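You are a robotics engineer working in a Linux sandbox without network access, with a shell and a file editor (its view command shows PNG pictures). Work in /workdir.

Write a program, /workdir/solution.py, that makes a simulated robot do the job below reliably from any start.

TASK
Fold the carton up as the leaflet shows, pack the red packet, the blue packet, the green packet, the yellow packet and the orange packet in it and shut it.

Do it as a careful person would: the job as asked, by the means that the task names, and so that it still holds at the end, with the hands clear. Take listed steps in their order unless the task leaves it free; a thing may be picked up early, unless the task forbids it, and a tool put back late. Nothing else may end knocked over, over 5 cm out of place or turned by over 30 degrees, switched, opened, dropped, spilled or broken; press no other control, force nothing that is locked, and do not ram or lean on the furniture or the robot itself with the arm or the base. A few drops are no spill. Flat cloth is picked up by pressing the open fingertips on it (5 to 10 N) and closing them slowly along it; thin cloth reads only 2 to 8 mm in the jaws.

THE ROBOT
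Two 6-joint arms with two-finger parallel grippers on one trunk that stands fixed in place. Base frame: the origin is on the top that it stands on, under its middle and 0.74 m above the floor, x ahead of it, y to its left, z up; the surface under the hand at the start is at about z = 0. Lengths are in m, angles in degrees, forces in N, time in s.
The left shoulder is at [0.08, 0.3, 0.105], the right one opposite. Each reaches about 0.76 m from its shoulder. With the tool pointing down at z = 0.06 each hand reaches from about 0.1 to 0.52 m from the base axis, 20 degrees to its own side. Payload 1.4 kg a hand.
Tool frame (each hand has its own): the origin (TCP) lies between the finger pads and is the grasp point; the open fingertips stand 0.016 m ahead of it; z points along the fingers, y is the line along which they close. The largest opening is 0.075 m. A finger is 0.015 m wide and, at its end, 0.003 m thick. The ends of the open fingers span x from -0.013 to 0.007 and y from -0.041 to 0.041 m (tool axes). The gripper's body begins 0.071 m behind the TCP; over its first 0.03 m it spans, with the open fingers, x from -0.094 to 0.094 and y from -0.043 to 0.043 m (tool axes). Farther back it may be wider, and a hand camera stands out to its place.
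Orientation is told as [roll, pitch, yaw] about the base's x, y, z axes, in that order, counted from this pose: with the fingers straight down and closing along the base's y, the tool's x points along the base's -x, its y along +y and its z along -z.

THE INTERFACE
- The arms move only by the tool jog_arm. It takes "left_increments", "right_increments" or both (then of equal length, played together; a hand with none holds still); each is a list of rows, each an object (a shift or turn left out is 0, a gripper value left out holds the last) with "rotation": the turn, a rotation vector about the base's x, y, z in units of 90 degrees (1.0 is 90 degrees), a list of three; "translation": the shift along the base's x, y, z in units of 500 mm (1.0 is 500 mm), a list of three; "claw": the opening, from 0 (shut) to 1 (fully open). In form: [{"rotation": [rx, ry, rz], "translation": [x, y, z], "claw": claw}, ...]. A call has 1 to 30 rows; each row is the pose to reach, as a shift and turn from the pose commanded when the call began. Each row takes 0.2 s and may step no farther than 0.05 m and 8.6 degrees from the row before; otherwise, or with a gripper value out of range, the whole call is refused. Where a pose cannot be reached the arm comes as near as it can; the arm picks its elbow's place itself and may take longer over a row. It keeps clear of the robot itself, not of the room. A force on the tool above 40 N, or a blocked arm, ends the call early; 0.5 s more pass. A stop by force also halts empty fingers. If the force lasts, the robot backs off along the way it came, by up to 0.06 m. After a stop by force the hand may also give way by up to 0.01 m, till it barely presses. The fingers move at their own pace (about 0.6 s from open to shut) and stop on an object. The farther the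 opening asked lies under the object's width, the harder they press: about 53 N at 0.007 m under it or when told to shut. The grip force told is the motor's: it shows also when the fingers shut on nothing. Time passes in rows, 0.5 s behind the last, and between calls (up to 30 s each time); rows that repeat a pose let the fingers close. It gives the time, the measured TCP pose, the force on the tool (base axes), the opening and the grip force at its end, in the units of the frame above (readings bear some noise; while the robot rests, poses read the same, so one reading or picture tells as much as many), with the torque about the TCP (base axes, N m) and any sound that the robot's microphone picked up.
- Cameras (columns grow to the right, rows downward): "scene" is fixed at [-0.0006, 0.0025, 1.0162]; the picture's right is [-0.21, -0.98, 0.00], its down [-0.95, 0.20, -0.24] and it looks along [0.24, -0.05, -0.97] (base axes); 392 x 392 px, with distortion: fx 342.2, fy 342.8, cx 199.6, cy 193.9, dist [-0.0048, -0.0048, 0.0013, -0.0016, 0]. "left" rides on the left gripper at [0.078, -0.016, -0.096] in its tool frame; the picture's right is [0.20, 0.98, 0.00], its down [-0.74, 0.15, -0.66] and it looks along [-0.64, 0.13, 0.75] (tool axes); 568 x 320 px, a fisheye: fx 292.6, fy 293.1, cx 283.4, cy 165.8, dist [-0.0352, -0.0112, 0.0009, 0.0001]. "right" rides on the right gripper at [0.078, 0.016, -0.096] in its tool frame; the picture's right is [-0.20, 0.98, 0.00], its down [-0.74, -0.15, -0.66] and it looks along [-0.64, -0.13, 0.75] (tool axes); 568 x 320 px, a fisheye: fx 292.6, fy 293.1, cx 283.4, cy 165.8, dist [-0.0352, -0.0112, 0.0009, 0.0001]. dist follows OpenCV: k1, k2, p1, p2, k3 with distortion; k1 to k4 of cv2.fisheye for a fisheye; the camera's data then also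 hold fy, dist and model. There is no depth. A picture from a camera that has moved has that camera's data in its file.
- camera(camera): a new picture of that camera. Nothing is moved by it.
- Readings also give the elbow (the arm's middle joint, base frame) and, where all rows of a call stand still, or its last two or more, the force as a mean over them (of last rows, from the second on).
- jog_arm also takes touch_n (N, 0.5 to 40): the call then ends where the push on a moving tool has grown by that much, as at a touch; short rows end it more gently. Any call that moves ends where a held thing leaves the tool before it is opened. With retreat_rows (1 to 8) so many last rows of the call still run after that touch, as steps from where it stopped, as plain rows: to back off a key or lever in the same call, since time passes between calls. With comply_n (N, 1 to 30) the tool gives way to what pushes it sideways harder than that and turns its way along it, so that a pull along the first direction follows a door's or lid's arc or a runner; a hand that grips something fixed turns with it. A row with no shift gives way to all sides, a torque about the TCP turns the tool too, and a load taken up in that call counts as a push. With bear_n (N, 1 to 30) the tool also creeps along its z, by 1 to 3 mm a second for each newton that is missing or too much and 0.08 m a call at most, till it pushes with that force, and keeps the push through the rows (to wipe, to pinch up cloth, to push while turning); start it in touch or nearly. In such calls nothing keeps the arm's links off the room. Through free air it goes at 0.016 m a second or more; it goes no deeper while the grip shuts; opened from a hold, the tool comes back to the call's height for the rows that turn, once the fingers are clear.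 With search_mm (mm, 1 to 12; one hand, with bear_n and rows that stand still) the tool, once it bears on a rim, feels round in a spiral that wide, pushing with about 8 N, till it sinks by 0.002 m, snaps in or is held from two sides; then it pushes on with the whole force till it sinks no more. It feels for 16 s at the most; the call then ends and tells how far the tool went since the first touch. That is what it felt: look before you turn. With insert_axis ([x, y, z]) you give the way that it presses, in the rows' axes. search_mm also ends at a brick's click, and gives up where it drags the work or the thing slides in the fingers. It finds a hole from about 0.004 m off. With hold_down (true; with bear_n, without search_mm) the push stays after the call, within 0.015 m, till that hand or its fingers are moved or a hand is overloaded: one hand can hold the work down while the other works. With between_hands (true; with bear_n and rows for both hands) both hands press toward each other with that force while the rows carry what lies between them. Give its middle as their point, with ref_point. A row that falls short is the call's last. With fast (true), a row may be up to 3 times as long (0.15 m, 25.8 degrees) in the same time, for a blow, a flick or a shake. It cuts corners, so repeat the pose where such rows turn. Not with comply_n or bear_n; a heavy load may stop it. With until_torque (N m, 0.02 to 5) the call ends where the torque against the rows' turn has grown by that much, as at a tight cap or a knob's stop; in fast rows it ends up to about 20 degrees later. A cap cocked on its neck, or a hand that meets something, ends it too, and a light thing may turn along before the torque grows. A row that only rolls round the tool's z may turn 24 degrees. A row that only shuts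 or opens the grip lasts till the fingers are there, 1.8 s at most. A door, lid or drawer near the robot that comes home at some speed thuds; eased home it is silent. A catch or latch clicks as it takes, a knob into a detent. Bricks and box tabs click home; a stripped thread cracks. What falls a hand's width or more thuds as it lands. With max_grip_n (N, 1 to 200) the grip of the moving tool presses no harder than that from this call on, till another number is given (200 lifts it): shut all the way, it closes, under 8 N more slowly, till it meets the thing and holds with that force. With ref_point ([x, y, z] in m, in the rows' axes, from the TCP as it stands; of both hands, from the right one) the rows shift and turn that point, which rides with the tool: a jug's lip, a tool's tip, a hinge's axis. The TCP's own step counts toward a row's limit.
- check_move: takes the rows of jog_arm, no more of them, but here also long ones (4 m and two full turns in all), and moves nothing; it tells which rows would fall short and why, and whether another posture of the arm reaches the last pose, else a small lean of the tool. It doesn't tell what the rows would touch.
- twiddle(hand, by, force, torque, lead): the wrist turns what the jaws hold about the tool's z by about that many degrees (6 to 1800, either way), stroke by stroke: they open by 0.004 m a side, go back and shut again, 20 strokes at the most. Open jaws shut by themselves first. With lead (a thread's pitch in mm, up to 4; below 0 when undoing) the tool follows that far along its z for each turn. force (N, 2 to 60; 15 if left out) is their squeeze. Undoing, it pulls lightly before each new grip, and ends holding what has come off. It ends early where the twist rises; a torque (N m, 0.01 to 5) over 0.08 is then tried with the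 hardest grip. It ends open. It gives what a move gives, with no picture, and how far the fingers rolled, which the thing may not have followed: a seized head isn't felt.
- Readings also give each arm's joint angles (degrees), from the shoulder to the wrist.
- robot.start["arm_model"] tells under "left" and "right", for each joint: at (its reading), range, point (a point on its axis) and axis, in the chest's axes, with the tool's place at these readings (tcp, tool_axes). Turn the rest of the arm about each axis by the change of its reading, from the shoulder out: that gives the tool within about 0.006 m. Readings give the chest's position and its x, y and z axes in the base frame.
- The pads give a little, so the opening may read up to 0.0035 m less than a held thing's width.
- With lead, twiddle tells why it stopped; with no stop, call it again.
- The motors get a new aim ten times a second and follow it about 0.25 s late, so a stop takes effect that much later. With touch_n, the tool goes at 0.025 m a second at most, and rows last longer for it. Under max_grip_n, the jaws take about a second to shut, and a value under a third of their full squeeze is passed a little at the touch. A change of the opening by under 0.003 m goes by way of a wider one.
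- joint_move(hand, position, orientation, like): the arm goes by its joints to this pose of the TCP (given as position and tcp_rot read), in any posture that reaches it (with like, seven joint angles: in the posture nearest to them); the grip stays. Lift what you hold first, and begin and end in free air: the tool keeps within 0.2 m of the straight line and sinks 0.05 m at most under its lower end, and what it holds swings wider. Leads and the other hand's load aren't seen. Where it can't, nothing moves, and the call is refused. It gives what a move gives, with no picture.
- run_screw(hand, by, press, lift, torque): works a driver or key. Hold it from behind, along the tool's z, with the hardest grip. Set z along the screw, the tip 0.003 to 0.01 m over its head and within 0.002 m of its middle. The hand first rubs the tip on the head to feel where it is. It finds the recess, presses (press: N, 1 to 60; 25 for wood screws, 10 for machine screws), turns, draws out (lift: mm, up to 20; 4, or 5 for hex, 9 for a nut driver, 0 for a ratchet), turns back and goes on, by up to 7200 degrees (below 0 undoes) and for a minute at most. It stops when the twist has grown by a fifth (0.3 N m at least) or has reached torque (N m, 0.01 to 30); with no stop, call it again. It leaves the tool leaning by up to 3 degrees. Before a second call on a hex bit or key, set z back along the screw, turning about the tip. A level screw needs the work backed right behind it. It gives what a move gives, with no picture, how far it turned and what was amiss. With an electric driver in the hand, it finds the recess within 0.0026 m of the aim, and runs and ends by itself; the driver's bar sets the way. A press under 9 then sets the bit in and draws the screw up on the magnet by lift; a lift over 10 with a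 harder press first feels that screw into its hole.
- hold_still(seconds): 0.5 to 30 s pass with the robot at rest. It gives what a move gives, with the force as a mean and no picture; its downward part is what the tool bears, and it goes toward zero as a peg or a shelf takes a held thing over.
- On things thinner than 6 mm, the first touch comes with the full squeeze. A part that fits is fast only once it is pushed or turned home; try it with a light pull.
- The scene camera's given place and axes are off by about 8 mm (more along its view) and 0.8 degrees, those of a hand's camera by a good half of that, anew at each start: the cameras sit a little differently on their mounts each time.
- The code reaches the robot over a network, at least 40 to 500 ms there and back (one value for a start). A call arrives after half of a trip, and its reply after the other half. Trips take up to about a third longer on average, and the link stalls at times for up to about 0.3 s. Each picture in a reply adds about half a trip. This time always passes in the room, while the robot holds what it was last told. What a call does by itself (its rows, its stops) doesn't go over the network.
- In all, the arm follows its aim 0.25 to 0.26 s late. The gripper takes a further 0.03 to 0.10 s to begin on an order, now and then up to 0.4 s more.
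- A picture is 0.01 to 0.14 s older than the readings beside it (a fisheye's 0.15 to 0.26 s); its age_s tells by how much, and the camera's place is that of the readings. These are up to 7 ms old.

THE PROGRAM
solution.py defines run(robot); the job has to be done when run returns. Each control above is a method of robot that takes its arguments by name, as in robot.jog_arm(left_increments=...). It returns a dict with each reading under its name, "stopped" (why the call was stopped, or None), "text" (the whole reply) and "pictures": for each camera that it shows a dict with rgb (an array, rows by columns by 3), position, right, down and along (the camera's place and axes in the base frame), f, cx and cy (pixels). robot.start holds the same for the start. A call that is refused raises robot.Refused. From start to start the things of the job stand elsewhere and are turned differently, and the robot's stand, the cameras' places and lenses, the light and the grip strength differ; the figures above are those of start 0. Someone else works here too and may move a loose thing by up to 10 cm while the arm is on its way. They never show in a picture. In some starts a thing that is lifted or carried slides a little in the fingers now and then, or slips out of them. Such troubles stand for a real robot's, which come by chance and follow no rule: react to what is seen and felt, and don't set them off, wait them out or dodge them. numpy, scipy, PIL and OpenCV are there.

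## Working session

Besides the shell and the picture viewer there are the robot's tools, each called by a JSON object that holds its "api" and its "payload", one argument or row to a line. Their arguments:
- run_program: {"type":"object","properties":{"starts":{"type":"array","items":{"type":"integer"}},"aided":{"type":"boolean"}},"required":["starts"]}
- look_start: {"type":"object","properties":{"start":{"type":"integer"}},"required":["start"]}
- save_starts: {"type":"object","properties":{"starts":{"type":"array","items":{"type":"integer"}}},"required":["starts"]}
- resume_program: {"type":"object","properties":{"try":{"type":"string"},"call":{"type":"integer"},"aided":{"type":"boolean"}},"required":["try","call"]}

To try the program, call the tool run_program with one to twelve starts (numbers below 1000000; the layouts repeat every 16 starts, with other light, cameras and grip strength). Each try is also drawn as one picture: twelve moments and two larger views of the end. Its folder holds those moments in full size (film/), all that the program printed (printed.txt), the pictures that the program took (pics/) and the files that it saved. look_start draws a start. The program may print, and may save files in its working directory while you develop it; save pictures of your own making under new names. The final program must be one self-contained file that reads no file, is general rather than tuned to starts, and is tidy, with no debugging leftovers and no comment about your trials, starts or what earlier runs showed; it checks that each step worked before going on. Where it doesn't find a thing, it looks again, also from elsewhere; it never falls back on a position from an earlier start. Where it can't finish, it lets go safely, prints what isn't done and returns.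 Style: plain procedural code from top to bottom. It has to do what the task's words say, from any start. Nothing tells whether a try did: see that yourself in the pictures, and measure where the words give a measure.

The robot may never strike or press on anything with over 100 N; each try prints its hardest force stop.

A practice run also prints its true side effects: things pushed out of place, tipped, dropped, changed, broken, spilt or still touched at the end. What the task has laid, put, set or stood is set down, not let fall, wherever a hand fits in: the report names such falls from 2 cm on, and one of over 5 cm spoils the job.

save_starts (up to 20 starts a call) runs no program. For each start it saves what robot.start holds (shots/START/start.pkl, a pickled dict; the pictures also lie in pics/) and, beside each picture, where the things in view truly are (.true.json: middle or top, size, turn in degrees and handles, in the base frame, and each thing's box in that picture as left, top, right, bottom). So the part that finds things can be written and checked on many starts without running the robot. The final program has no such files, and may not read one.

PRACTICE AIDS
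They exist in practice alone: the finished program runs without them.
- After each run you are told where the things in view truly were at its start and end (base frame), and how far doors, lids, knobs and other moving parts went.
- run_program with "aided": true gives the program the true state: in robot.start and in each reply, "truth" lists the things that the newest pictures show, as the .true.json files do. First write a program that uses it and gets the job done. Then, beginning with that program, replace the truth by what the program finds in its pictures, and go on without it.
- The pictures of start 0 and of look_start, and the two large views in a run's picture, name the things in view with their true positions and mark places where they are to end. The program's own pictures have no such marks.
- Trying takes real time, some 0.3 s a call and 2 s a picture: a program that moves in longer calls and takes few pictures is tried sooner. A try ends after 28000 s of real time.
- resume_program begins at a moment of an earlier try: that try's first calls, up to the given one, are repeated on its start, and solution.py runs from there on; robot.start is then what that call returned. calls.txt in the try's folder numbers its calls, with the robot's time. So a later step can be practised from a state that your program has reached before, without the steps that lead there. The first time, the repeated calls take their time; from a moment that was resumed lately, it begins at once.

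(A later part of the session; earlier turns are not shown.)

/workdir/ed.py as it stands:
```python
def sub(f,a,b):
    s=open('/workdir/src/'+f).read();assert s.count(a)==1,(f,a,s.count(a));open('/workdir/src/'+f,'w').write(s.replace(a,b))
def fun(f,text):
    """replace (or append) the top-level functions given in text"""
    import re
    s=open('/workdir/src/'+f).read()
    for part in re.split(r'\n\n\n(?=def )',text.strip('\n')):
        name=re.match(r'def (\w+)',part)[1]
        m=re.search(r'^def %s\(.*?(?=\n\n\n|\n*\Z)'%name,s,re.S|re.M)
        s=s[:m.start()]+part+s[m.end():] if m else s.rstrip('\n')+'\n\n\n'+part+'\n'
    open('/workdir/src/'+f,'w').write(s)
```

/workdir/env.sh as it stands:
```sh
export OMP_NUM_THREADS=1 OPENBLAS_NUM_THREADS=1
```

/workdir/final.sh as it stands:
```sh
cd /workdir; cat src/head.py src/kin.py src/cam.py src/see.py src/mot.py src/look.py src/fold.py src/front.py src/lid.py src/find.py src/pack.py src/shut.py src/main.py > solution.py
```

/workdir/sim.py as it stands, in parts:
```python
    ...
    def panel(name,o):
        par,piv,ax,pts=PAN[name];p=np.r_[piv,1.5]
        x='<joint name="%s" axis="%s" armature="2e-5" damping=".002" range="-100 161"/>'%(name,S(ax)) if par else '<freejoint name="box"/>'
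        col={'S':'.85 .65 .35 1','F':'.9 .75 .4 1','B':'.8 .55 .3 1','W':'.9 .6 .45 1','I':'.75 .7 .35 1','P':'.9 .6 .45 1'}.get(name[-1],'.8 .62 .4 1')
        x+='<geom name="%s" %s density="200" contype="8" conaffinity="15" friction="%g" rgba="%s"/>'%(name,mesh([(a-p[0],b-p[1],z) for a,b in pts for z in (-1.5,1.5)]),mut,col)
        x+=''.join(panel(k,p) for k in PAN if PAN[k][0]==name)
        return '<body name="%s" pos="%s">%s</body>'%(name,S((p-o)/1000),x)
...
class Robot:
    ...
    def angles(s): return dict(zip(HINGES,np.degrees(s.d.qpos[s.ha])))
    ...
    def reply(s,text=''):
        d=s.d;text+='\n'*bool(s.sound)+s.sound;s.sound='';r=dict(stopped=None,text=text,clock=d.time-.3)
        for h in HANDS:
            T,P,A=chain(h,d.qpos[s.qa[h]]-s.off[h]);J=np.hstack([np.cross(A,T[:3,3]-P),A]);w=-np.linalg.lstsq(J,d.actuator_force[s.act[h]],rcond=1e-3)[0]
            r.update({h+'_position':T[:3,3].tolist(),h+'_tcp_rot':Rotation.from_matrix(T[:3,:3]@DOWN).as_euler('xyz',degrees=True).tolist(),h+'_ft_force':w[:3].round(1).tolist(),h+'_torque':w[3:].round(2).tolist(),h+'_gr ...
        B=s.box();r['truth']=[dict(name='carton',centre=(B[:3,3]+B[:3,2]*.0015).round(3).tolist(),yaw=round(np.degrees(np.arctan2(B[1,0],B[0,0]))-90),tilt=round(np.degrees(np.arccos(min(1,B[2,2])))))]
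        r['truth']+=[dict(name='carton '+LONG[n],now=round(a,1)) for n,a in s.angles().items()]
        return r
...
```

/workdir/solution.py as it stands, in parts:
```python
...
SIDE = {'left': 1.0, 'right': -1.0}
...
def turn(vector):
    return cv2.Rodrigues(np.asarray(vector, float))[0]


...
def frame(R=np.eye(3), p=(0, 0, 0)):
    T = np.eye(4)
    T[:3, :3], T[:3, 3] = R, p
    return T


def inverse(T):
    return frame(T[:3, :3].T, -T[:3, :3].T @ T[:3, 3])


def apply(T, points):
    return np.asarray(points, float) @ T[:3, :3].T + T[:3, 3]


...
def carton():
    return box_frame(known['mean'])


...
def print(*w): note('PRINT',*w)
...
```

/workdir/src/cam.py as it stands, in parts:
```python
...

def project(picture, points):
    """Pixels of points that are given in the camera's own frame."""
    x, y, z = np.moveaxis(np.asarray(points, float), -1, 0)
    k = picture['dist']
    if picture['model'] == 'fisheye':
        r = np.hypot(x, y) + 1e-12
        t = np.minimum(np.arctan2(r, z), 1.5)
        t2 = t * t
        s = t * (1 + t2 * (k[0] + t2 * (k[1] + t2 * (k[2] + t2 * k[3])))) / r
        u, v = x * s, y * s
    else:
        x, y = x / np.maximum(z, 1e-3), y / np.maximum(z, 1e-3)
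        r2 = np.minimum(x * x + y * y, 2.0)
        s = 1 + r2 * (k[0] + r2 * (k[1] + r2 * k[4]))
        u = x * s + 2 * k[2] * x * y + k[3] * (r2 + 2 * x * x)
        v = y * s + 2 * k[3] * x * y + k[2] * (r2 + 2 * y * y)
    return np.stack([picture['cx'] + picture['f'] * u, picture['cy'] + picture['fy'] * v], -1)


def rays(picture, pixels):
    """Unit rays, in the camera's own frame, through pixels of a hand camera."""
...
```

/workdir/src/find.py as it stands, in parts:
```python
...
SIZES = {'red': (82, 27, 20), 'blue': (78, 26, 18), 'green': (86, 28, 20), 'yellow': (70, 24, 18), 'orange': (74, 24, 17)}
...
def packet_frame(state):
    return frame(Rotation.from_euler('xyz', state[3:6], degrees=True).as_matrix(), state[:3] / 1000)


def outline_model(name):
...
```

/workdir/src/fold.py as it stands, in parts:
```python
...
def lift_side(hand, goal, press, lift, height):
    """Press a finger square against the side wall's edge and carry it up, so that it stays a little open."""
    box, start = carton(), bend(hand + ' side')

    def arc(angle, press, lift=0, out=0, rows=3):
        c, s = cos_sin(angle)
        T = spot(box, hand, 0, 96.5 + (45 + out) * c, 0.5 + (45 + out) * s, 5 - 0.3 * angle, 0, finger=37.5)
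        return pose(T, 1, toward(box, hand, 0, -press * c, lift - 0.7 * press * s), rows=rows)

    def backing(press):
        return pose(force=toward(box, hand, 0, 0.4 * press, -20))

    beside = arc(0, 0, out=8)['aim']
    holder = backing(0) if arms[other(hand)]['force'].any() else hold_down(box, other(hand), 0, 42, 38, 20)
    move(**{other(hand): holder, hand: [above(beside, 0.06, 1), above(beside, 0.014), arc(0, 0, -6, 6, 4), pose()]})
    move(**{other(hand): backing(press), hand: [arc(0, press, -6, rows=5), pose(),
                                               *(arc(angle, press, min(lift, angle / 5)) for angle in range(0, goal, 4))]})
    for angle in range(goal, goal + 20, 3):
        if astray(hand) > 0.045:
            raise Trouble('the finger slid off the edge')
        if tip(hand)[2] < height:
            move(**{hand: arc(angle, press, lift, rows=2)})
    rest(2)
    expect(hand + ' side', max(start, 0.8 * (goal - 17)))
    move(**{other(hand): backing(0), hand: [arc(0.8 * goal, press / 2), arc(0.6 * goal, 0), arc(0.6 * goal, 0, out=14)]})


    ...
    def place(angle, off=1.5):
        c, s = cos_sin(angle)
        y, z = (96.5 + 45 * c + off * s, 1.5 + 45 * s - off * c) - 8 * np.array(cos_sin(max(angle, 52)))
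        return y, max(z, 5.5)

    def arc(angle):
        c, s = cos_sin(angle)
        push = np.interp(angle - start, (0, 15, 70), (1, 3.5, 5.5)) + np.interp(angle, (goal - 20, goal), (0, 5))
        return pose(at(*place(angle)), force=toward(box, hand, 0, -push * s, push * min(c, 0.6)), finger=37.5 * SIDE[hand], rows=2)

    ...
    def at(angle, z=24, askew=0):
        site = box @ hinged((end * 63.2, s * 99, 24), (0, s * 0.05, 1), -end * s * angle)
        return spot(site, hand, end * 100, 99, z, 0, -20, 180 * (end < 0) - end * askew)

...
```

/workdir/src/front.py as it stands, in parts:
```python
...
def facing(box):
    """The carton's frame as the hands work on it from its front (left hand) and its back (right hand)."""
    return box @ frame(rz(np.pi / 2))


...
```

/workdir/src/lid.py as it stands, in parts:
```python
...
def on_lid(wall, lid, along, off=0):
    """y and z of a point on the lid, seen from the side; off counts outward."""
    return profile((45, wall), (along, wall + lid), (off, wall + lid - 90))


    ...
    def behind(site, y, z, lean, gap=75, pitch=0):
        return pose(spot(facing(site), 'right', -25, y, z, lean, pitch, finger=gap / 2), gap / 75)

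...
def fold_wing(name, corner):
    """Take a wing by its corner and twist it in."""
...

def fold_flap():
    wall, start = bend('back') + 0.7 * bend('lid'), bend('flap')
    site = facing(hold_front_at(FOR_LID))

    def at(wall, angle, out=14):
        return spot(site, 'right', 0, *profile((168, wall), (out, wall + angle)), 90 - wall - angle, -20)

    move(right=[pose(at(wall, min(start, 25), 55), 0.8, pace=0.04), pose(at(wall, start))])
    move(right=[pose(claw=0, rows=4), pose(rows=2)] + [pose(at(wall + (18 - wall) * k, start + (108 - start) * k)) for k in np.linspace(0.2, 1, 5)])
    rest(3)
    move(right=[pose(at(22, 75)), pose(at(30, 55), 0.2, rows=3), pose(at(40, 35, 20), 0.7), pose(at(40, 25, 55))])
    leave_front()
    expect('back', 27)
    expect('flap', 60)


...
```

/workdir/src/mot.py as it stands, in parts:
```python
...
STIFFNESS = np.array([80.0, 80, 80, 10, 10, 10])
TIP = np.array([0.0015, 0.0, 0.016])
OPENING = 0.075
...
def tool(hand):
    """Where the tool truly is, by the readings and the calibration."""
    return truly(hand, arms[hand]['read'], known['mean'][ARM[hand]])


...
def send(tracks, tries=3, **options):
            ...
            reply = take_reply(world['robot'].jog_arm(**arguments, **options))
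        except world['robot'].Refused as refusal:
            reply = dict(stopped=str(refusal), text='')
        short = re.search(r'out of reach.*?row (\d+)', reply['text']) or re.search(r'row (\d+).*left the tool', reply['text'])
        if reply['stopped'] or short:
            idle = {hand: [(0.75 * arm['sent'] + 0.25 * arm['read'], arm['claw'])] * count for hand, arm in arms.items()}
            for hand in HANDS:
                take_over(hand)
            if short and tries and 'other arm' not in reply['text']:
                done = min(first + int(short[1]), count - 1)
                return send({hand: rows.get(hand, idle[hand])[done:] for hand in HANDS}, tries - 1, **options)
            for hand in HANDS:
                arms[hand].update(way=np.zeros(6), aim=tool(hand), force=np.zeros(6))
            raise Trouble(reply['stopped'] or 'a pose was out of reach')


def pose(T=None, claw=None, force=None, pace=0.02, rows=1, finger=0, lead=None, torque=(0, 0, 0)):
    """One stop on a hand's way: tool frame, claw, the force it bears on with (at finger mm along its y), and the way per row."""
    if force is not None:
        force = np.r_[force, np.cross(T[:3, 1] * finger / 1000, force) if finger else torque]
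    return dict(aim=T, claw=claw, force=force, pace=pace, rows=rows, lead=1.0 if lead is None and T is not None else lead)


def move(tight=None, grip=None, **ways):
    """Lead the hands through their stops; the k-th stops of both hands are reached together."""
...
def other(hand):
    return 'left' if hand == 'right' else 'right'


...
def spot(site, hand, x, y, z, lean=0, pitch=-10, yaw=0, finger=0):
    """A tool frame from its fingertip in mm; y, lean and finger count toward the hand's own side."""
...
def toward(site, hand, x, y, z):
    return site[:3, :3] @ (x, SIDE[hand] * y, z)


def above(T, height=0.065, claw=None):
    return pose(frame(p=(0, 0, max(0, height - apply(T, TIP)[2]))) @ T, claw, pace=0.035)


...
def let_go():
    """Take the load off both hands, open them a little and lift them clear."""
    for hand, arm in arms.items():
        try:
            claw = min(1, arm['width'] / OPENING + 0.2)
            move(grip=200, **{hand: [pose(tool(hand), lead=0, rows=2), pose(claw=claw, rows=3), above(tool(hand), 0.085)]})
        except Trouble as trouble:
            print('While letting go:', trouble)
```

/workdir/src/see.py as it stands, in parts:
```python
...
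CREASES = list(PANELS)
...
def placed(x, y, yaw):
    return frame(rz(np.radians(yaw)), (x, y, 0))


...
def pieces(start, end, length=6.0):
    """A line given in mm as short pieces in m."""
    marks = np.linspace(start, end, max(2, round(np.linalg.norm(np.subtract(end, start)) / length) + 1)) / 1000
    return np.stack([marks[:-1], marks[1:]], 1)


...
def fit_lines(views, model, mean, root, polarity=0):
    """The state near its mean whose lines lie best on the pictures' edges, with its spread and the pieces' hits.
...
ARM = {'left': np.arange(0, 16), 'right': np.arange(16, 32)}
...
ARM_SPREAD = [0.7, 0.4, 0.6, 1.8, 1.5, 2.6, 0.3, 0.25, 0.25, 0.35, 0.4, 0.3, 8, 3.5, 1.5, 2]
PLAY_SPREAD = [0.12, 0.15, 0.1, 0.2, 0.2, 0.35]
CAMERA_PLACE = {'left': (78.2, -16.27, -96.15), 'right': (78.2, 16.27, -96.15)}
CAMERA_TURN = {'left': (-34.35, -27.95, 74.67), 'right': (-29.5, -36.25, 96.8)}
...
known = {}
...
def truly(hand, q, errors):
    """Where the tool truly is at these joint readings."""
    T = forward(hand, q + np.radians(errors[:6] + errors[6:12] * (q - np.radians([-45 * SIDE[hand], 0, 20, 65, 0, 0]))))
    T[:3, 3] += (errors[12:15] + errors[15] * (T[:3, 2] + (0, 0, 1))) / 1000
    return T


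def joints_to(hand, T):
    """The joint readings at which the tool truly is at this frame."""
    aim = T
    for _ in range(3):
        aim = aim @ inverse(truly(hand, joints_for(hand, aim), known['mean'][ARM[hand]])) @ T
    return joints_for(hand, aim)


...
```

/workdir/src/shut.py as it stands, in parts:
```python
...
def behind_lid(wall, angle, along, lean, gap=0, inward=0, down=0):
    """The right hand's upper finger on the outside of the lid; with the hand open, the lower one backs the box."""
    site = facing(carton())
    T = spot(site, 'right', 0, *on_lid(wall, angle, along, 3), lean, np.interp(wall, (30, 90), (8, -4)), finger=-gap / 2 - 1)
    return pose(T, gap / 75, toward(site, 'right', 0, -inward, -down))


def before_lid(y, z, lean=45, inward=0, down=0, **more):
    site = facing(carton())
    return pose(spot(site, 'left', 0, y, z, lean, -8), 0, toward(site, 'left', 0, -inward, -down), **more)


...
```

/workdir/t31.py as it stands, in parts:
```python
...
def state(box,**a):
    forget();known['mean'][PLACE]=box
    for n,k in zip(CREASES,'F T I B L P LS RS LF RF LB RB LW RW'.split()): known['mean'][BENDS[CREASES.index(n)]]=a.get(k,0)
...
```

```bash
cd /workdir && . ./env.sh && python3 - <<'E'
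from ed import *
import re
fun('cam.py', '''def project(picture, points):
    """Pixels, in a hand's fisheye picture, of points that are given in the camera's own frame."""
    x, y, z = np.moveaxis(np.asarray(points, float), -1, 0)
    k = picture['dist']
    r = np.hypot(x, y) + 1e-12
    t = np.minimum(np.arctan2(r, z), 1.5)
    t2 = t * t
    s = t * (1 + t2 * (k[0] + t2 * (k[1] + t2 * (k[2] + t2 * k[3])))) / r
    return np.stack([picture['cx'] + picture['f'] * x * s, picture['cy'] + picture['fy'] * y * s], -1)''')
s=open('src/cam.py').read()
s=re.sub(r'def rays.*?\n\n\n','',s,flags=re.S)
open('src/cam.py','w').write(s)
E
sh final.sh; python3 - <<'E'
import ast,re,collections
s=open('/workdir/solution.py').read();t=ast.parse(s)
names=collections.Counter(n.id for n in ast.walk(t) if isinstance(n,ast.Name) and isinstance(n.ctx,ast.Load))
for n in t.body:
    if isinstance(n,ast.FunctionDef):
        if not names[n.name]: print('unused fn',n.name)
        loc=collections.Counter(x.id for x in ast.walk(n) if isinstance(x,ast.Name) and isinstance(x.ctx,ast.Load))
        for x in ast.walk(n):
            if isinstance(x,ast.Name) and isinstance(x.ctx,ast.Store) and not loc[x.id] and x.id!='_': print('unused local',n.name,x.id)
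            if isinstance(x,ast.arg) and not loc[x.arg] and x.arg!='_': print('unused arg',n.name,x.arg)
    if isinstance(n,ast.Assign):
        for x in ast.walk(n):
            if isinstance(x,ast.Name) and isinstance(x.ctx,ast.Store) and not names[x.id]: print('unused const',x.id)
L=s.split('\n');print(len(L),[(w,sum(len(l)>w for l in L)) for w in (120,130,140)])
for i,l in enumerate(L):
    if len(l)>130: print(len(l),l.strip()[:170])
E
```

```text
unused fn run
1530 [(120, 52), (130, 19), (140, 3)]
134 model(view, state) gives the visible pieces' names and a function that tells, for nearby states, their ends in the camera's frame.
132 FINGER_OUTLINE = np.array([(-24.6, 0, -10), (-3.9, 0, 16), (7.96, 0, 16), (7.96, 2.7, 16), (7.96, 7.55, -10.8), (7.96, 15.57, -30)])
138 known['spread'] = np.diag(np.r_[ARM_SPREAD * 2, [4, 4, 5, 0.5, 0.5, 0.7] * 2, PLAY_SPREAD * 2, [100] * 3, [0.05] * len(CREASES)] ** 2)
131 fits = [fit_lines(views, carton_model, np.where(column, angle, state), 9 * column[:, None]) for angle in range(least, 111, 20)]
138 by_joints = [truly(hand, q, known['mean'][ARM[hand]])[:3, :3] for q in np.linspace(joints_to(hand, A), joints_to(hand, B), count + 1)]
141 lead = arm['way'] * friction(q) * (arm['lead'] * (1 - share) + stop['lead'] * share) + np.radians([0, -0.14, -0.15, 0, 0, 0])
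131 return pose(at(*place(angle)), force=toward(box, hand, 0, -push * s, push * min(c, 0.6)), finger=37.5 * SIDE[hand], rows=2)
132 move(**{hand: [pose(at(start + askew), 0.06, rows=4)] + [pose(at(angle)) for angle in np.linspace(start + askew, 155, 10)[1:]]})
135 UNLOCKED = {'front': (25, 25, 25, 50, 50, 50, 50, 70), 'top': (2, 20, 42, 20, 55, 55, 65, 70), 'inner': (0, 10, 2, 10, 15, 45, 70, 85)}
131 stages = [(22, 55), (35, 62), (50, 64), (64, 66), (76, 70), (84, 80), (86, 95), (87, 108), (87, 120), (87, 135), (88, 150)]
137 way = [behind(wall, over, 60, 20), behind(wall, over, off=10), *(behind(*stage) for stage in stages if sum(stage) > wall + over)]
134 move(right=[pose(at(wall, a)) for wall, a in ((58, 140), (52, 120), (46, 97))] + [pose(claw=0.25, rows=3), pose(at(46, 90, 295))])
131 attempt('folding the ' + name, lambda: fold_wing(name, next(grips)), lambda: bent('left', next(bars), name, first=edge_on))
148 move(right=[pose(claw=0, rows=4), pose(rows=2)] + [pose(at(wall + (18 - wall) * k, start + (108 - start) * k)) for k in np.linspace(0.2, 1, 5)])
131 COLOURS = {'red': (0, 13, 0.58), 'blue': (215, 25, 0.3), 'green': (125, 45, 0.3), 'yellow': (48, 11, 0.7), 'orange': (25, 9, 0.76)}
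145 return np.full(len(lines), name), lambda state: apply(inverse(eye) @ packet_frame(state), lines * (1 + state[6] / np.array(SIZES[name])))
133 hue, saturation, value = cv2.split(cv2.cvtColor(cv2.GaussianBlur(view['rgb'] / np.float32(255), (0, 0), 0.7), cv2.COLOR_RGB2HSV))
133 move(left=[before_lid(70, 80, 55), before_lid(64, 58, 55), before_lid(64, 50, 55), before_lid(64, 50, 55, 1, 7, lead=0, rows=2)],
132 move(right=[behind_lid(90, 35, 59, 45, 45, 2, 1), behind_lid(90, 50, 60, 42, 70, 2, 1), behind_lid(90, 63, 60, 42, 75, 3, 2.5)])
```

```bash
cd /workdir && for f in head kin cam see mot look fold front lid find pack shut main; do awk -v f=$f 'length>120 && length<=130 {print f": "$0}' src/$f.py; done
```

```text
see:                 if not any(parent == name and BORDERS[child][2][0] @ normal < -0.999 for child, (parent, _) in PANELS.items()):
see:                 score=hits[k].sum() - 0.35 * worth.sum() - 0.7 * best @ best, names=names, ends=[part[1] for part in parts])
see: # One state, in mm and degrees: each arm's errors (six joint zeros, six joint scales, its foot's place, its tool's length),
see:     return frame(turn(np.radians(error[3:])) @ turn(np.radians(CAMERA_TURN[hand])), (CAMERA_PLACE[hand] + error[:3]) / 1000)
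see:     lines = np.vstack([pieces(a, b, 2.5) for way in (outline, outline[::-1] * (1, -1, 1)) for a, b in zip(way, way[1:])])
see:                      lambda *_: (np.full(len(lines), 'finger'), ends), known['mean'], np.linalg.cholesky(known['spread']), -1)
see:             cv2.fillConvexPoly(shape, (apply(placed(0, 0, yaw), starts)[:, :2] / 1000 / cell + size).round().astype(np.int32), 1)
mot:     """Joint angles from A to B. Where a joint's end lies across the shortest turn, the hand turns as its joints allow."""
mot:         short = re.search(r'out of reach.*?row (\d+)', reply['text']) or re.search(r'row (\d+).*left the tool', reply['text'])
mot:             idle = {hand: [(0.75 * arm['sent'] + 0.25 * arm['read'], arm['claw'])] * count for hand, arm in arms.items()}
mot:     """One stop on a hand's way: tool frame, claw, the force it bears on with (at finger mm along its y), and the way per row."""
mot:     return dict(aim=T, claw=claw, force=force, pace=pace, rows=rows, lead=1.0 if lead is None and T is not None else lead)
mot:             move(grip=200, **{hand: [pose(tool(hand), lead=0, rows=2), pose(claw=claw, rows=3), above(tool(hand), 0.085)]})
look: CLOSE_VIEWS = [(320, 100, 75, 25, -5, -45), (250, 50, 70, 55, -5, 0), (170, 70, 75, 25, -22, -8), (187, 96, 65, -8, -10, -13)]
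fold:                       pose(force=force), *(pose(at(between(box, goal, k), 4), force=force, pace=0.01) for k in (0.35, 0.7, 1.08)),
fold:                                                *(arc(angle, press, min(lift, angle / 5)) for angle in range(0, goal, 4))]})
fold:     move(**{other(hand): backing(0), hand: [arc(0.8 * goal, press / 2), arc(0.6 * goal, 0), arc(0.6 * goal, 0, out=14)]})
fold:     """Take an ear loosely between the fingers and twist it round its corner while the other hand holds the base down."""
front: LOCKED = {'front': 89.4, 'top': 80, 'inner': 99, 'left side': 89, 'right side': 89, 'left front ear': 90, 'right front ear': 90}
front:     move(left=[pose(at(box, 70), 0.5, pace=0.04), pose(at(box)), pose(claw=0, rows=3), pose(rows=2)], right=parked('right'))
front:     """Squeeze the inner wall against the front wall, then rock the grip inward, which drives the tabs down into the base."""
front:         return pose(spot(facing(box), 'left', 48, y, z, lean), gap / 75, (0, 0, -down), rows=rows, torque=twist * box[:3, 1])
lid:     move(right=[behind(goal, *on_lid(wall, 0, along, 2), 45, 60) for wall, along in ((80, 104), (60, 105), (38, 115), (38, 180))])
lid:     move(right=[pose(at(55, max(50, first), 295), 0.7, pace=0.04), pose(at(rests + 2, first + 3, 245)), pose(at(rests, first))])
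find: SIZES = {'red': (82, 27, 20), 'blue': (78, 26, 18), 'green': (86, 28, 20), 'yellow': (70, 24, 18), 'orange': (74, 24, 17)}
find:                 fit = fit_lines([shape], outline_model(name), np.array([x, y, 18, roll, 0, yaw + 90 * (wide > long), 0]), root, 1)
pack:     move(left=[pose(at(box, 75), 0.45, pace=0.04), pose(at(box)), pose(claw=0, rows=3), pose(rows=2)], right=parked('right'))
pack:     """Bring the nearer hand above the place where the packet was last seen, and tell whether it shows between the fingers."""
pack:     move(tight=0.002, **{hand: [pose(outside(low + 28)), pose(claw=0.6, rows=3), pose(), pose(outside(low), pace=0.01)]})
pack:     move(**{hand: [pose(at(start, 60), 0, rows=4), pose(at(start, 11), pace=0.01), pose(at(end, 11), pace=0.004), pose()]})
shut: LID_SHAPES = {'back': (88, 87, 85, 70, 50, 45, 25), 'lid': (93, 80, 62, 50, 42, 15, 0), 'flap': (85, 90, 62, 62, 62, 62, 62)}
shut:     T = spot(site, 'right', 0, *on_lid(wall, angle, along, 3), lean, np.interp(wall, (30, 90), (8, -4)), finger=-gap / 2 - 1)
shut:     move(left=before_lid(120, 90), right=[behind_lid(90, 85, 55, 30, 75), pose(spot(site, 'right', 0, 130, 120, 30, -8))])
```

```bash
cd /workdir && . ./env.sh && cp solution.py /tmp/before.py && cat > t55.py <<'E'
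from ed import *
def wrap(f,before,after,indent):
    sub(f+'.py',before+' '+after,before+'\n'+' '*indent+after)
wrap('see',"< -0.999","for child, (parent, _)",27)
sub('see.py',", names=names, ends=[part[1] for part in parts])",", names=names)")
sub('see.py',"""# One state, in mm and degrees: each arm's errors (six joint zeros, six joint scales, its foot's place, its tool's length),
# each camera's mount, the joints' play in the newest picture, the carton's place and the angles of its creases.""",
"""# One state, in mm and degrees: each arm's errors (six joint zeros, six joint scales, its foot's place, its tool's
# length), each camera's mount, the joints' play in the newest picture, the carton's place and its creases' angles.""")
sub('see.py',"    return frame(turn(np.radians(error[3:])) @ turn(np.radians(CAMERA_TURN[hand])), (CAMERA_PLACE[hand] + error[:3]) / 1000)",
"    R = turn(np.radians(error[3:])) @ turn(np.radians(CAMERA_TURN[hand]))\n    return frame(R, (CAMERA_PLACE[hand] + error[:3]) / 1000)")
sub('see.py',"    lines = np.vstack([pieces(a, b, 2.5) for way in (outline, outline[::-1] * (1, -1, 1)) for a, b in zip(way, way[1:])])",
"    fingers = outline, outline[::-1] * (1, -1, 1)\n    lines = np.vstack([pieces(a, b, 2.5) for finger in fingers for a, b in zip(finger, finger[1:])])")
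wrap('see',"'finger'), ends),","known['mean']",21)
sub('see.py',"            cv2.fillConvexPoly(shape, (apply(placed(0, 0, yaw), starts)[:, :2] / 1000 / cell + size).round().astype(np.int32), 1)",
"            panel = apply(placed(0, 0, yaw), starts)[:, :2] / 1000 / cell + size\n            cv2.fillConvexPoly(shape, panel.round().astype(np.int32), 1)")
sub('see.py',"""their ends in the camera's frame.
    The columns""","""their ends in the
    camera's frame. The columns""")
wrap('see',"(7.96, 2.7, 16),","(7.96, 7.55",27)
sub('see.py',"    known['spread'] = np.diag(np.r_[ARM_SPREAD * 2, [4, 4, 5, 0.5, 0.5, 0.7] * 2, PLAY_SPREAD * 2, [100] * 3, [0.05] * len(CREASES)] ** 2)",
"    spreads = np.r_[ARM_SPREAD * 2, MOUNT_SPREAD * 2, PLAY_SPREAD * 2, [100] * 3, [0.05] * len(CREASES)]\n    known['spread'] = np.diag(spreads ** 2)")
sub('see.py',"PLAY_SPREAD = [","MOUNT_SPREAD = [4, 4, 5, 0.5, 0.5, 0.7]\nPLAY_SPREAD = [")
wrap('see',"9 * column[:, None])","for angle",12)
sub('mot.py','"""Joint angles from A to B. Where a joint\'s end lies across the shortest turn, the hand turns as its joints allow."""','"""Joint angles from A to B. Where a joint\'s end bars the shortest turn, the hand turns as its joints allow."""')
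sub('mot.py',"    by_joints = [truly(hand, q, known['mean'][ARM[hand]])[:3, :3] for q in np.linspace(joints_to(hand, A), joints_to(hand, B), count + 1)]",
"    straight = np.linspace(joints_to(hand, A), joints_to(hand, B), count + 1)\n    by_joints = [truly(hand, q, known['mean'][ARM[hand]])[:3, :3] for q in straight]")
sub('mot.py',"        short = re.search(r'out of reach.*?row (\\d+)', reply['text']) or re.search(r'row (\\d+).*left the tool', reply['text'])",
"        text = reply['text']\n        short = re.search(r'out of reach.*?row (\\d+)', text) or re.search(r'row (\\d+).*left the tool', text)")
sub('mot.py',"'other arm' not in reply['text']","'other arm' not in text")
wrap('mot',"arm['claw'])] * count","for hand, arm in arms",20)
sub('mot.py',"\"\"\"One stop on a hand's way: tool frame, claw, the force it bears on with (at finger mm along its y), and the way per row.\"\"\"",
"\"\"\"One stop on a hand's way; what is left out stays as it was.\n\n    The hand bears on with force, at finger mm along its y. pace is the way per row, rows their least number, and lead\n    the share of the joints' friction that the aim makes up for.\n    \"\"\"")
sub('mot.py',"    return dict(aim=T, claw=claw, force=force, pace=pace, rows=rows, lead=1.0 if lead is None and T is not None else lead)",
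"    if lead is None and T is not None:\n        lead = 1.0\n    return dict(aim=T, claw=claw, force=force, pace=pace, rows=rows, lead=lead)")
sub('mot.py',""" * share) + np.radians([0, -0.14, -0.15, 0, 0, 0])
                aim = q + lead +""",""" * share)
                aim = q + lead - SAG +""")
sub('mot.py',"TIP = np.array","SAG = np.radians([0, 0.14, 0.15, 0, 0, 0])\nTIP = np.array")
sub('mot.py',"""            claw = min(1, arm['width'] / OPENING + 0.2)
            move(grip=200, **{hand: [pose(tool(hand), lead=0, rows=2), pose(claw=claw, rows=3), above(tool(hand), 0.085)]})""",
"""            here, claw = tool(hand), min(1, arm['width'] / OPENING + 0.2)
            move(grip=200, **{hand: [pose(here, lead=0, rows=2), pose(claw=claw, rows=3), above(here, 0.085)]})""")
wrap('look',"(250, 50, 70, 55, -5, 0),","(170",15)
wrap('fold',"pose(force=force),","*(pose(at(between",22)
sub('fold.py',"""    move(**{other(hand): backing(press), hand: [arc(0, press, -6, rows=5), pose(),
                                               *(arc(angle, press, min(lift, angle / 5)) for angle in range(0, goal, 4))]})""",
"""    rise = [arc(angle, press, min(lift, angle / 5)) for angle in range(0, goal, 4)]
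    move(**{other(hand): backing(press), hand: [arc(0, press, -6, rows=5), pose(), *rise]})""")
wrap('fold',"{other(hand): backing(0),","hand: [arc(0.8",12)
sub('fold.py',"Take an ear loosely between the fingers and twist it round its corner while the other hand holds the base down.","Take an ear loosely between the fingers and twist it round its corner while the other hand holds the base.")
sub('fold.py',"        return pose(at(*place(angle)), force=toward(box, hand, 0, -push * s, push * min(c, 0.6)), finger=37.5 * SIDE[hand], rows=2)",
"        force = toward(box, hand, 0, -push * s, push * min(c, 0.6))\n        return pose(at(*place(angle)), force=force, finger=37.5 * SIDE[hand], rows=2)")
sub('fold.py',"    move(**{hand: [pose(at(start + askew), 0.06, rows=4)] + [pose(at(angle)) for angle in np.linspace(start + askew, 155, 10)[1:]]})",
"    twist = [pose(at(angle)) for angle in np.linspace(start + askew, 155, 10)[1:]]\n    move(**{hand: [pose(at(start + askew), 0.06, rows=4), *twist]})")
wrap('front',"'right side': 89,","'left front ear'",10)
wrap('front',"50, 50, 70),","'top': (2",12)
wrap('front',"55, 65, 70),","'inner': (0",12)
wrap('front',"pose(claw=0, rows=3), pose(rows=2)],","right=parked",9)
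wrap('pack',"pose(claw=0, rows=3), pose(rows=2)],","right=parked",9)
sub('front.py',"Squeeze the inner wall against the front wall, then rock the grip inward, which drives the tabs down into the base.","Squeeze the inner wall against the front wall and rock the grip inward, which drives the tabs into the base.")
sub('front.py',"        return pose(spot(facing(box), 'left', 48, y, z, lean), gap / 75, (0, 0, -down), rows=rows, torque=twist * box[:3, 1])",
"        T = spot(facing(box), 'left', 48, y, z, lean)\n        return pose(T, gap / 75, (0, 0, -down), rows=rows, torque=twist * box[:3, 1])")
wrap('front',"(84, 80),","(86, 95)",18)
wrap('front',"behind(wall, over, off=10),","*(behind",15)
wrap('lid',"along, 2), 45, 60)","for wall, along",16)
wrap('lid',"295), 0.7, pace=0.04),","pose(at(rests + 2",16)
sub('lid.py',"[pose(at(wall, a)) for wall, a in ((58, 140), (52, 120), (46, 97))] + [pose(claw=0.25, rows=3), pose(at(46, 90, 295))]","[pose(at(58, 140)), pose(at(52, 120)), pose(at(46, 97)), pose(claw=0.25, rows=3), pose(at(46, 90, 295))]")
wrap('lid',"fold_wing(name, next(grips)),","lambda",16)
sub('lid.py',"    move(right=[pose(claw=0, rows=4), pose(rows=2)] + [pose(at(wall + (18 - wall) * k, start + (108 - start) * k)) for k in np.linspace(0.2, 1, 5)])",
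"    twist = [pose(at(*angles)) for angles in np.linspace((wall, start), (18, 108), 6)[1:]]\n    move(right=[pose(claw=0, rows=4), pose(rows=2), *twist])")
sub('lid.py',"def fold_flap():\n","def fold_flap():\n    \"\"\"Take the lid's flap from its edge and twist it in.\"\"\"\n")
wrap('find',"'green': (86, 28, 20),","'yellow'",9)
wrap('find',"(125, 45, 0.3),","'yellow'",11)
sub('find.py',"                fit = fit_lines([shape], outline_model(name), np.array([x, y, 18, roll, 0, yaw + 90 * (wide > long), 0]), root, 1)",
"                guess = np.array([x, y, 18, roll, 0, yaw + 90 * (wide > long), 0])\n                fit = fit_lines([shape], outline_model(name), guess, root, 1)")
sub('find.py',"        return np.full(len(lines), name), lambda state: apply(inverse(eye) @ packet_frame(state), lines * (1 + state[6] / np.array(SIZES[name])))",
"        ends = lambda state: apply(inverse(eye) @ packet_frame(state), lines * (1 + state[6] / np.array(SIZES[name])))\n        return np.full(len(lines), name), ends")
sub('find.py',"    hue, saturation, value = cv2.split(cv2.cvtColor(cv2.GaussianBlur(view['rgb'] / np.float32(255), (0, 0), 0.7), cv2.COLOR_RGB2HSV))",
"    smooth = cv2.GaussianBlur(view['rgb'] / np.float32(255), (0, 0), 0.7)\n    hue, saturation, value = cv2.split(cv2.cvtColor(smooth, cv2.COLOR_RGB2HSV))")
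sub('pack.py',"Bring the nearer hand above the place where the packet was last seen, and tell whether it shows between the fingers.","Bring the nearer hand above the packet's last known place, and tell whether it shows between the fingers.")
sub('pack.py',"    move(tight=0.002, **{hand: [pose(outside(low + 28)), pose(claw=0.6, rows=3), pose(), pose(outside(low), pace=0.01)]})",
"    astride = [pose(outside(low + 28)), pose(claw=0.6, rows=3), pose(), pose(outside(low), pace=0.01)]\n    move(tight=0.002, **{hand: astride})")
wrap('pack',"pose(at(start, 11), pace=0.01),","pose(at(end, 11)",19)
wrap('shut',"50, 45, 25),","'lid'",14)
wrap('shut',"42, 15, 0),","'flap'",14)
sub('shut.py',"""    site = facing(carton())
    T = spot(site, 'right', 0, *on_lid(wall, angle, along, 3), lean, np.interp(wall, (30, 90), (8, -4)), finger=-gap / 2 - 1)""",
"""    site, pitch = facing(carton()), np.interp(wall, (30, 90), (8, -4))
    T = spot(site, 'right', 0, *on_lid(wall, angle, along, 3), lean, pitch, finger=-gap / 2 - 1)""")
wrap('shut',"left=before_lid(120, 90),","right=",9)
wrap('shut',"before_lid(64, 50, 55),","before_lid(64, 50, 55, 1",15)
wrap('shut',"42, 70, 2, 1),","behind_lid(90, 63",16)
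E
python3 t55.py && sh final.sh && awk 'length>120' solution.py; python3 -m py_compile solution.py; sed -n 1,22p src/dev1.py | cut -c1-220
```

```text
import pickle, time, sys, base64
np.set_printoptions(precision=1,suppress=True,linewidth=170)
LOG=[]; TRUE={}; STATES={}; NOTES=open('notes.txt','w'); RESUME=None
def note(*w): NOTES.write(' '.join(map(str,w))+'\n');NOTES.flush()
import builtins
def print(*w): note('PRINT',*w)
class Spy:
    def __init__(s,r): s.r=r; s.Refused=r.Refused; s.start=r.start; s.n=0
    def __getattr__(s,name):
        def call(**kw):
            if 'aim' in arms['left']: STATES[s.n]=pickle.dumps((known,{k:v for k,v in world.items() if k not in('robot','reply')},CLAW))
            r=getattr(s.r,name)(**kw); s.n+=1; CLAW.update({h:kw[h+'_increments'][-1]['claw'] for h in HANDS if h+'_increments' in kw})
            for t in r.get('truth',[]): TRUE[t['name'].replace('carton ','')]=dict(t,n=s.n)
            if name=='camera': LOG.append((kw['camera'],r['pictures'][kw['camera']],{h:dict(a) for h,a in arms.items()},dict(TRUE),s.n,STATES[s.n-1]))
            for l in r['text'].split('\n'):
                if l and not l.startswith(('left_','right_','chest','clock','taken')) and not re.search('joints allow|stops so far',l): note('   !',s.n,name,re.sub('approached as far as the arm can: |; the commanded.*|; 
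            return r
        return call
CLAW={}
SHORT={'left side':'LS','right side':'RS','left front ear':'LF','right front ear':'RF','left back ear':'LB','right back ear':'RB','front wall':'F','wall top':'T','inner wall':'I','back wall':'B','lid':'L','lid flap':'P',
MINE=dict(zip(CREASES,'X F T I B L P LS RS LF RF LB RB LW RW'.split()))
```

```bash
cd /workdir && mkdir -p old/src_073 && cp src/*.py old/src_073/ && cp solution.py old/solution_073.py && grep -c "" solution.py; grep -n "open(\|truth\|pickle" solution.py
```

```text
1578
```

{"api": "run_program", "payload": {
  "starts": [208,209,210,211,213,215,216,217,220,221,222,223]
}}

```text
start 208: the program ran to its end; ended at 881 s after 361 calls; force stops 0; side effects: none; picture: runs/073_start208/film.png
truly, at the start (base frame, m): carton middle [0.17, -0.045, 0.002], turned -119.0 degrees; red packet middle [0.272, 0.208, 0.019], turned 167.0 degrees; blue packet middle [0.343, 0.248, 0.018], turned 167.0 degrees; green packet middle [0.297, 0.315, 0.019], turned 167.0 degrees; yellow packet middle [0.265, -0.42, 0.018], turned 93.0 degrees; orange packet middle [0.343, -0.375, 0.018], turned 93.0 degrees; left order board middle [0.314, 0.255, 0.005], turned 77.0 degrees; carton lid flap middle [0.391, -0.169, 0.002], turned to 0.0 degrees (shut 90.0, open 0.0); right order board middle [0.304, -0.398, 0.005], turned 3.0 degrees; carton right lid wing middle [0.271, -0.226, 0.002], turned to 0.0 degrees (shut 90.0, open 0.0); carton lid middle [0.322, -0.13, 0.002], turned to -0.0 degrees (shut 90.0, open 0.0); carton back wall middle [0.248, -0.089, 0.002], turned to -0.0 degrees (shut 90.0, open 0.0); carton left lid wing middle [0.377, -0.036, 0.002], turned to 0.0 degrees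 (shut 90.0, open 0.0); orange t-shirt middle [0.411, 0.579, 0.035], its own corners (two of the hem, then the upper outer ends) [[0.383, 0.545, 0.006], [0.394, 0.603, 0.005], [0.379, 0.665, 0.005], [0.448, 0.531, 0.005]], the middle of its top edge [0.427, 0.635, 0.026], 20% lying open; blue washing tub middle [0.4, 0.58, 0.035], turned -90.0 degrees; carton left side middle [0.228, 0.059, 0.002], turned to 0.0 degrees (shut 90.0, open 0.0)
truly, at the end (base frame, m): carton middle [0.271, 0.021, 0.002], turned -174.0 degrees; left order board middle [0.314, 0.255, 0.005], turned 77.0 degrees; right order board middle [0.304, -0.398, 0.005], turned 3.0 degrees; carton wall top middle [0.264, 0.084, 0.047], turned to 82.5 degrees (shut 90.0, open 0.0); carton front wall middle [0.263, 0.087, 0.024], turned to 89.4 degrees (shut 90.0, open 0.0); carton inner wall middle [0.264, 0.08, 0.025], turned to 96.5 degrees (shut 90.0, open 0.0); carton back wall middle [0.278, -0.046, 0.024], turned to 87.4 degrees (shut 90.0, open 0.0); carton lid middle [0.271, 0.014, 0.043], turned to 95.7 degrees (shut 90.0, open 0.0); carton left side middle [0.367, 0.031, 0.024], turned to 89.9 degrees (shut 90.0, open 0.0); carton right side middle [0.175, 0.01, 0.024], turned to 89.8 degrees (shut 90.0, open 0.0); carton right lid wing middle [0.18, 0.006, 0.026], turned to 92.4 degrees (shut 90.0, open 0.0); orange t-shirt middle [0.411, 0.579, 0.035], its own corners (two of the hem, then the upper outer ends) [[0.383, 0.545, 0.006], [0.394, 0.603, 0.005], [0.379, 0.665, 0.005], [0.448, 0.531, 0.005]], the middle of its top edge [0.427, 0.635, 0.026], 20% lying open; blue washing tub middle [0.4, 0.58, 0.035], turned -90.0 degrees; dish cloth middle [0.116, 0.594, 0.0], its own corners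 [[-0.011, 0.724, 0.001], [-0.016, 0.475, 0.001], [0.237, 0.468, 0.001], [0.241, 0.717, 0.001]], 100% lying open; carton leaflet middle [0.607, 0.024, 0.133], turned -92.0 degrees
truly, parts that move: carton lid flap turns from 90 (shut) to 0 (open) degrees: 0 at the start, -18.8 to 114.2 on the way, 83.9 at the end; carton right lid wing turns from 90 (shut) to 0 (open) degrees: 0 at the start, 0 to 157.5 on the way, 92.4 at the end; carton lid turns from 90 (shut) to 0 (open) degrees: -0 at the start, -1 to 95.7 on the way, 95.7 at the end; carton back wall turns from 90 (shut) to 0 (open) degrees: -0 at the start, -1 to 90.6 on the way, 87.4 at the end; carton left lid wing turns from 90 (shut) to 0 (open) degrees: 0 at the start, 0 to 157.6 on the way, 93.3 at the end; carton left side turns from 90 (shut) to 0 (open) degrees: 0 at the start, 0 to 147 on the way, 89.9 at the end; carton left front ear turns from 90 (shut) to 0 (open) degrees: -0 at the start, -29.2 to 152.4 on the way, 89.6 at the end; carton left back ear turns from 90 (shut) to 0 (open) degrees: 0 at the start, -29.2 to 152.8 on the way, 89.4 at the end
The carton is folded, packed and shut.

start 209: the program ran to its end; ended at 1023 s after 402 calls; force stops 0; side effects: none; picture: runs/073_start209/film.png
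truly, at the start (base frame, m): carton middle [0.185, -0.067, 0.002], turned -95.0 degrees; red packet middle [0.277, 0.331, 0.019], turned 22.0 degrees; carton inside top [0.187, -0.067, 0.003], turned -95.0 degrees; blue packet middle [0.242, 0.258, 0.018], turned 22.0 degrees; green packet middle [0.318, 0.229, 0.019], turned 22.0 degrees; yellow packet middle [0.325, -0.398, 0.018], turned 168.0 degrees; orange packet middle [0.302, -0.312, 0.018], turned 168.0 degrees; right order board middle [0.314, -0.355, 0.005], turned 78.0 degrees; carton right lid wing middle [0.351, -0.19, 0.002], turned to 0.0 degrees (shut 90.0, open 0.0); left order board middle [0.27, 0.269, 0.005], turned -68.0 degrees; carton right back ear middle [0.263, -0.193, 0.002], turned to 0.0 degrees (shut 90.0, open 0.0); carton lid flap middle [0.437, -0.089, 0.002], turned to 0.0 degrees (shut 90.0, open 0.0); carton lid middle [0.358, -0.082, 0.002], turned to -0.0 degrees (shut 90.0, open 0.0); carton right side middle [0.175, -0.185, 0.002], turned to 0.0 degrees (shut 90.0, open 0.0); carton leaflet middle [0.573, 0.071, 0.133], turned -97.0 degrees; carton back wall middle [0.274, -0.074, 0.002], turned to -0.0 degrees (shut 90.0, open 0.0)
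truly, at the end (base frame, m): carton middle [0.26, 0.08, 0.002], turned -177.0 degrees; red packet middle [0.32, 0.082, 0.013], turned -87.0 degrees; carton inside top [0.261, 0.078, 0.003], turned -177.0 degrees; blue packet middle [0.293, 0.08, 0.012], turned -86.0 degrees; green packet middle [0.265, 0.079, 0.013], turned -87.0 degrees; yellow packet middle [0.238, 0.073, 0.012], turned 94.0 degrees; orange packet middle [0.195, 0.076, 0.012], turned 91.0 degrees; left order board middle [0.27, 0.269, 0.005], turned -68.0 degrees; right order board middle [0.314, -0.355, 0.005], turned 78.0 degrees; carton wall top middle [0.257, 0.143, 0.047], turned to 83.7 degrees (shut 90.0, open 0.0); carton front wall middle [0.257, 0.146, 0.024], turned to 89.4 degrees (shut 90.0, open 0.0); carton inner wall middle [0.257, 0.139, 0.025], turned to 95.3 degrees (shut 90.0, open 0.0); carton lid flap middle [0.264, 0.017, 0.161], turned to 73.2 degrees (shut 90.0, open 0.0); carton right side middle [0.164, 0.075, 0.024], turned to 88.9 degrees (shut 90.0, open 0.0); carton left side middle [0.357, 0.085, 0.024], turned to 89.1 degrees (shut 90.0, open 0.0); carton lid middle [0.265, -0.009, 0.097], turned to 48.1 degrees (shut 90.0, open 0.0)
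truly, parts that move: carton right lid wing turns from 90 (shut) to 0 (open) degrees: 0 at the start, 0 to 157.4 on the way, 92.2 at the end; carton right back ear turns from 90 (shut) to 0 (open) degrees: 0 at the start, -29.5 to 151.5 on the way, 87.3 at the end; carton lid flap turns from 90 (shut) to 0 (open) degrees: 0 at the start, -18.9 to 130 on the way, 73.2 at the end; carton lid turns from 90 (shut) to 0 (open) degrees: -0 at the start, -0.8 to 84 on the way, 48.1 at the end; carton right side turns from 90 (shut) to 0 (open) degrees: 0 at the start, 0 to 147.1 on the way, 88.9 at the end; carton back wall turns from 90 (shut) to 0 (open) degrees: -0 at the start, -0.9 to 90.6 on the way, 61.1 at the end; carton left side turns from 90 (shut) to 0 (open) degrees: 0 at the start, 0 to 158.1 on the way, 89.1 at the end; carton left back ear turns from 90 (shut) to 0 (open) degrees: 0 at the start, -69.7 to 150 on the way, 87.2 at the end
shutting the lid: the lid is caught on something
shutting the lid: the lid is caught on something
shutting the lid: the lid is caught on something
The carton is folded, packed and shut.

start 210: the program ran to its end; ended at 1007 s after 380 calls; force stops 0; side effects: none; picture: runs/073_start210/film.png
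truly, at the start (base frame, m): carton middle [0.186, -0.055, 0.002], turned -77.0 degrees; red packet middle [0.377, 0.264, 0.019], turned -55.0 degrees; carton inside top [0.188, -0.055, 0.003], turned -77.0 degrees; blue packet middle [0.298, 0.282, 0.018], turned -55.0 degrees; green packet middle [0.287, 0.201, 0.019], turned -55.0 degrees; yellow packet middle [0.268, -0.389, 0.018], turned 110.0 degrees; orange packet middle [0.33, -0.324, 0.018], turned 110.0 degrees; left order board middle [0.315, 0.257, 0.005], turned -145.0 degrees; right order board middle [0.299, -0.357, 0.005], turned 20.0 degrees; carton right lid wing middle [0.382, -0.122, 0.002], turned to 0.0 degrees (shut 90.0, open 0.0); carton right back ear middle [0.299, -0.152, 0.002], turned to 0.0 degrees (shut 90.0, open 0.0); carton left lid wing middle [0.334, 0.09, 0.002], turned to 0.0 degrees (shut 90.0, open 0.0); carton right side middle [0.212, -0.171, 0.002], turned to 0.0 degrees (shut 90.0, open 0.0); carton leaflet middle [0.577, -0.096, 0.133], turned -92.0 degrees; carton left back ear middle [0.246, 0.08, 0.002], turned to 0.0 degrees (shut 90.0, open 0.0); orange t-shirt middle [0.411, 0.579, 0.035], its own corners (two of the hem, then the upper outer ends) [[0.383, 0.545, 0.006], [0.394, 0.603, 0.005], [0.379, 0.665, 0.005], [0.448, 0.531, 0.005]], the middle of its top edge [0.427, 0.635, 0.026], 20% lying open
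truly, at the end (base frame, m): left order board middle [0.315, 0.257, 0.005], turned -145.0 degrees; right order board middle [0.299, -0.357, 0.005], turned 20.0 degrees; carton wall top middle [0.255, 0.078, 0.047], turned to 81.5 degrees (shut 90.0, open 0.0); carton front wall middle [0.255, 0.081, 0.024], turned to 89.4 degrees (shut 90.0, open 0.0); carton inner wall middle [0.256, 0.074, 0.025], turned to 97.5 degrees (shut 90.0, open 0.0); carton back wall middle [0.271, -0.052, 0.024], turned to 87.4 degrees (shut 90.0, open 0.0); carton lid middle [0.264, 0.008, 0.043], turned to 95.6 degrees (shut 90.0, open 0.0); carton left side middle [0.359, 0.027, 0.024], turned to 90.2 degrees (shut 90.0, open 0.0); carton right side middle [0.167, 0.003, 0.024], turned to 89.7 degrees (shut 90.0, open 0.0); carton right lid wing middle [0.173, -0.001, 0.026], turned to 91.8 degrees (shut 90.0, open 0.0); orange t-shirt middle [0.411, 0.579, 0.035], its own corners (two of the hem, then the upper outer ends) [[0.383, 0.545, 0.006], [0.394, 0.603, 0.005], [0.379, 0.665, 0.005], [0.448, 0.531, 0.005]], the middle of its top edge [0.427, 0.635, 0.026], 20% lying open; blue washing tub middle [0.4, 0.58, 0.035], turned -90.0 degrees; dish cloth middle [0.116, 0.594, 0.0], its own corners [[-0.011, 0.724, 0.001], [-0.016, 0.475, 0.001], [0.237, 0.468, 0.001], [0.241, 0.717, 0.001]], 100% lying open; carton leaflet middle [0.577, -0.096, 0.133], turned -92.0 degrees
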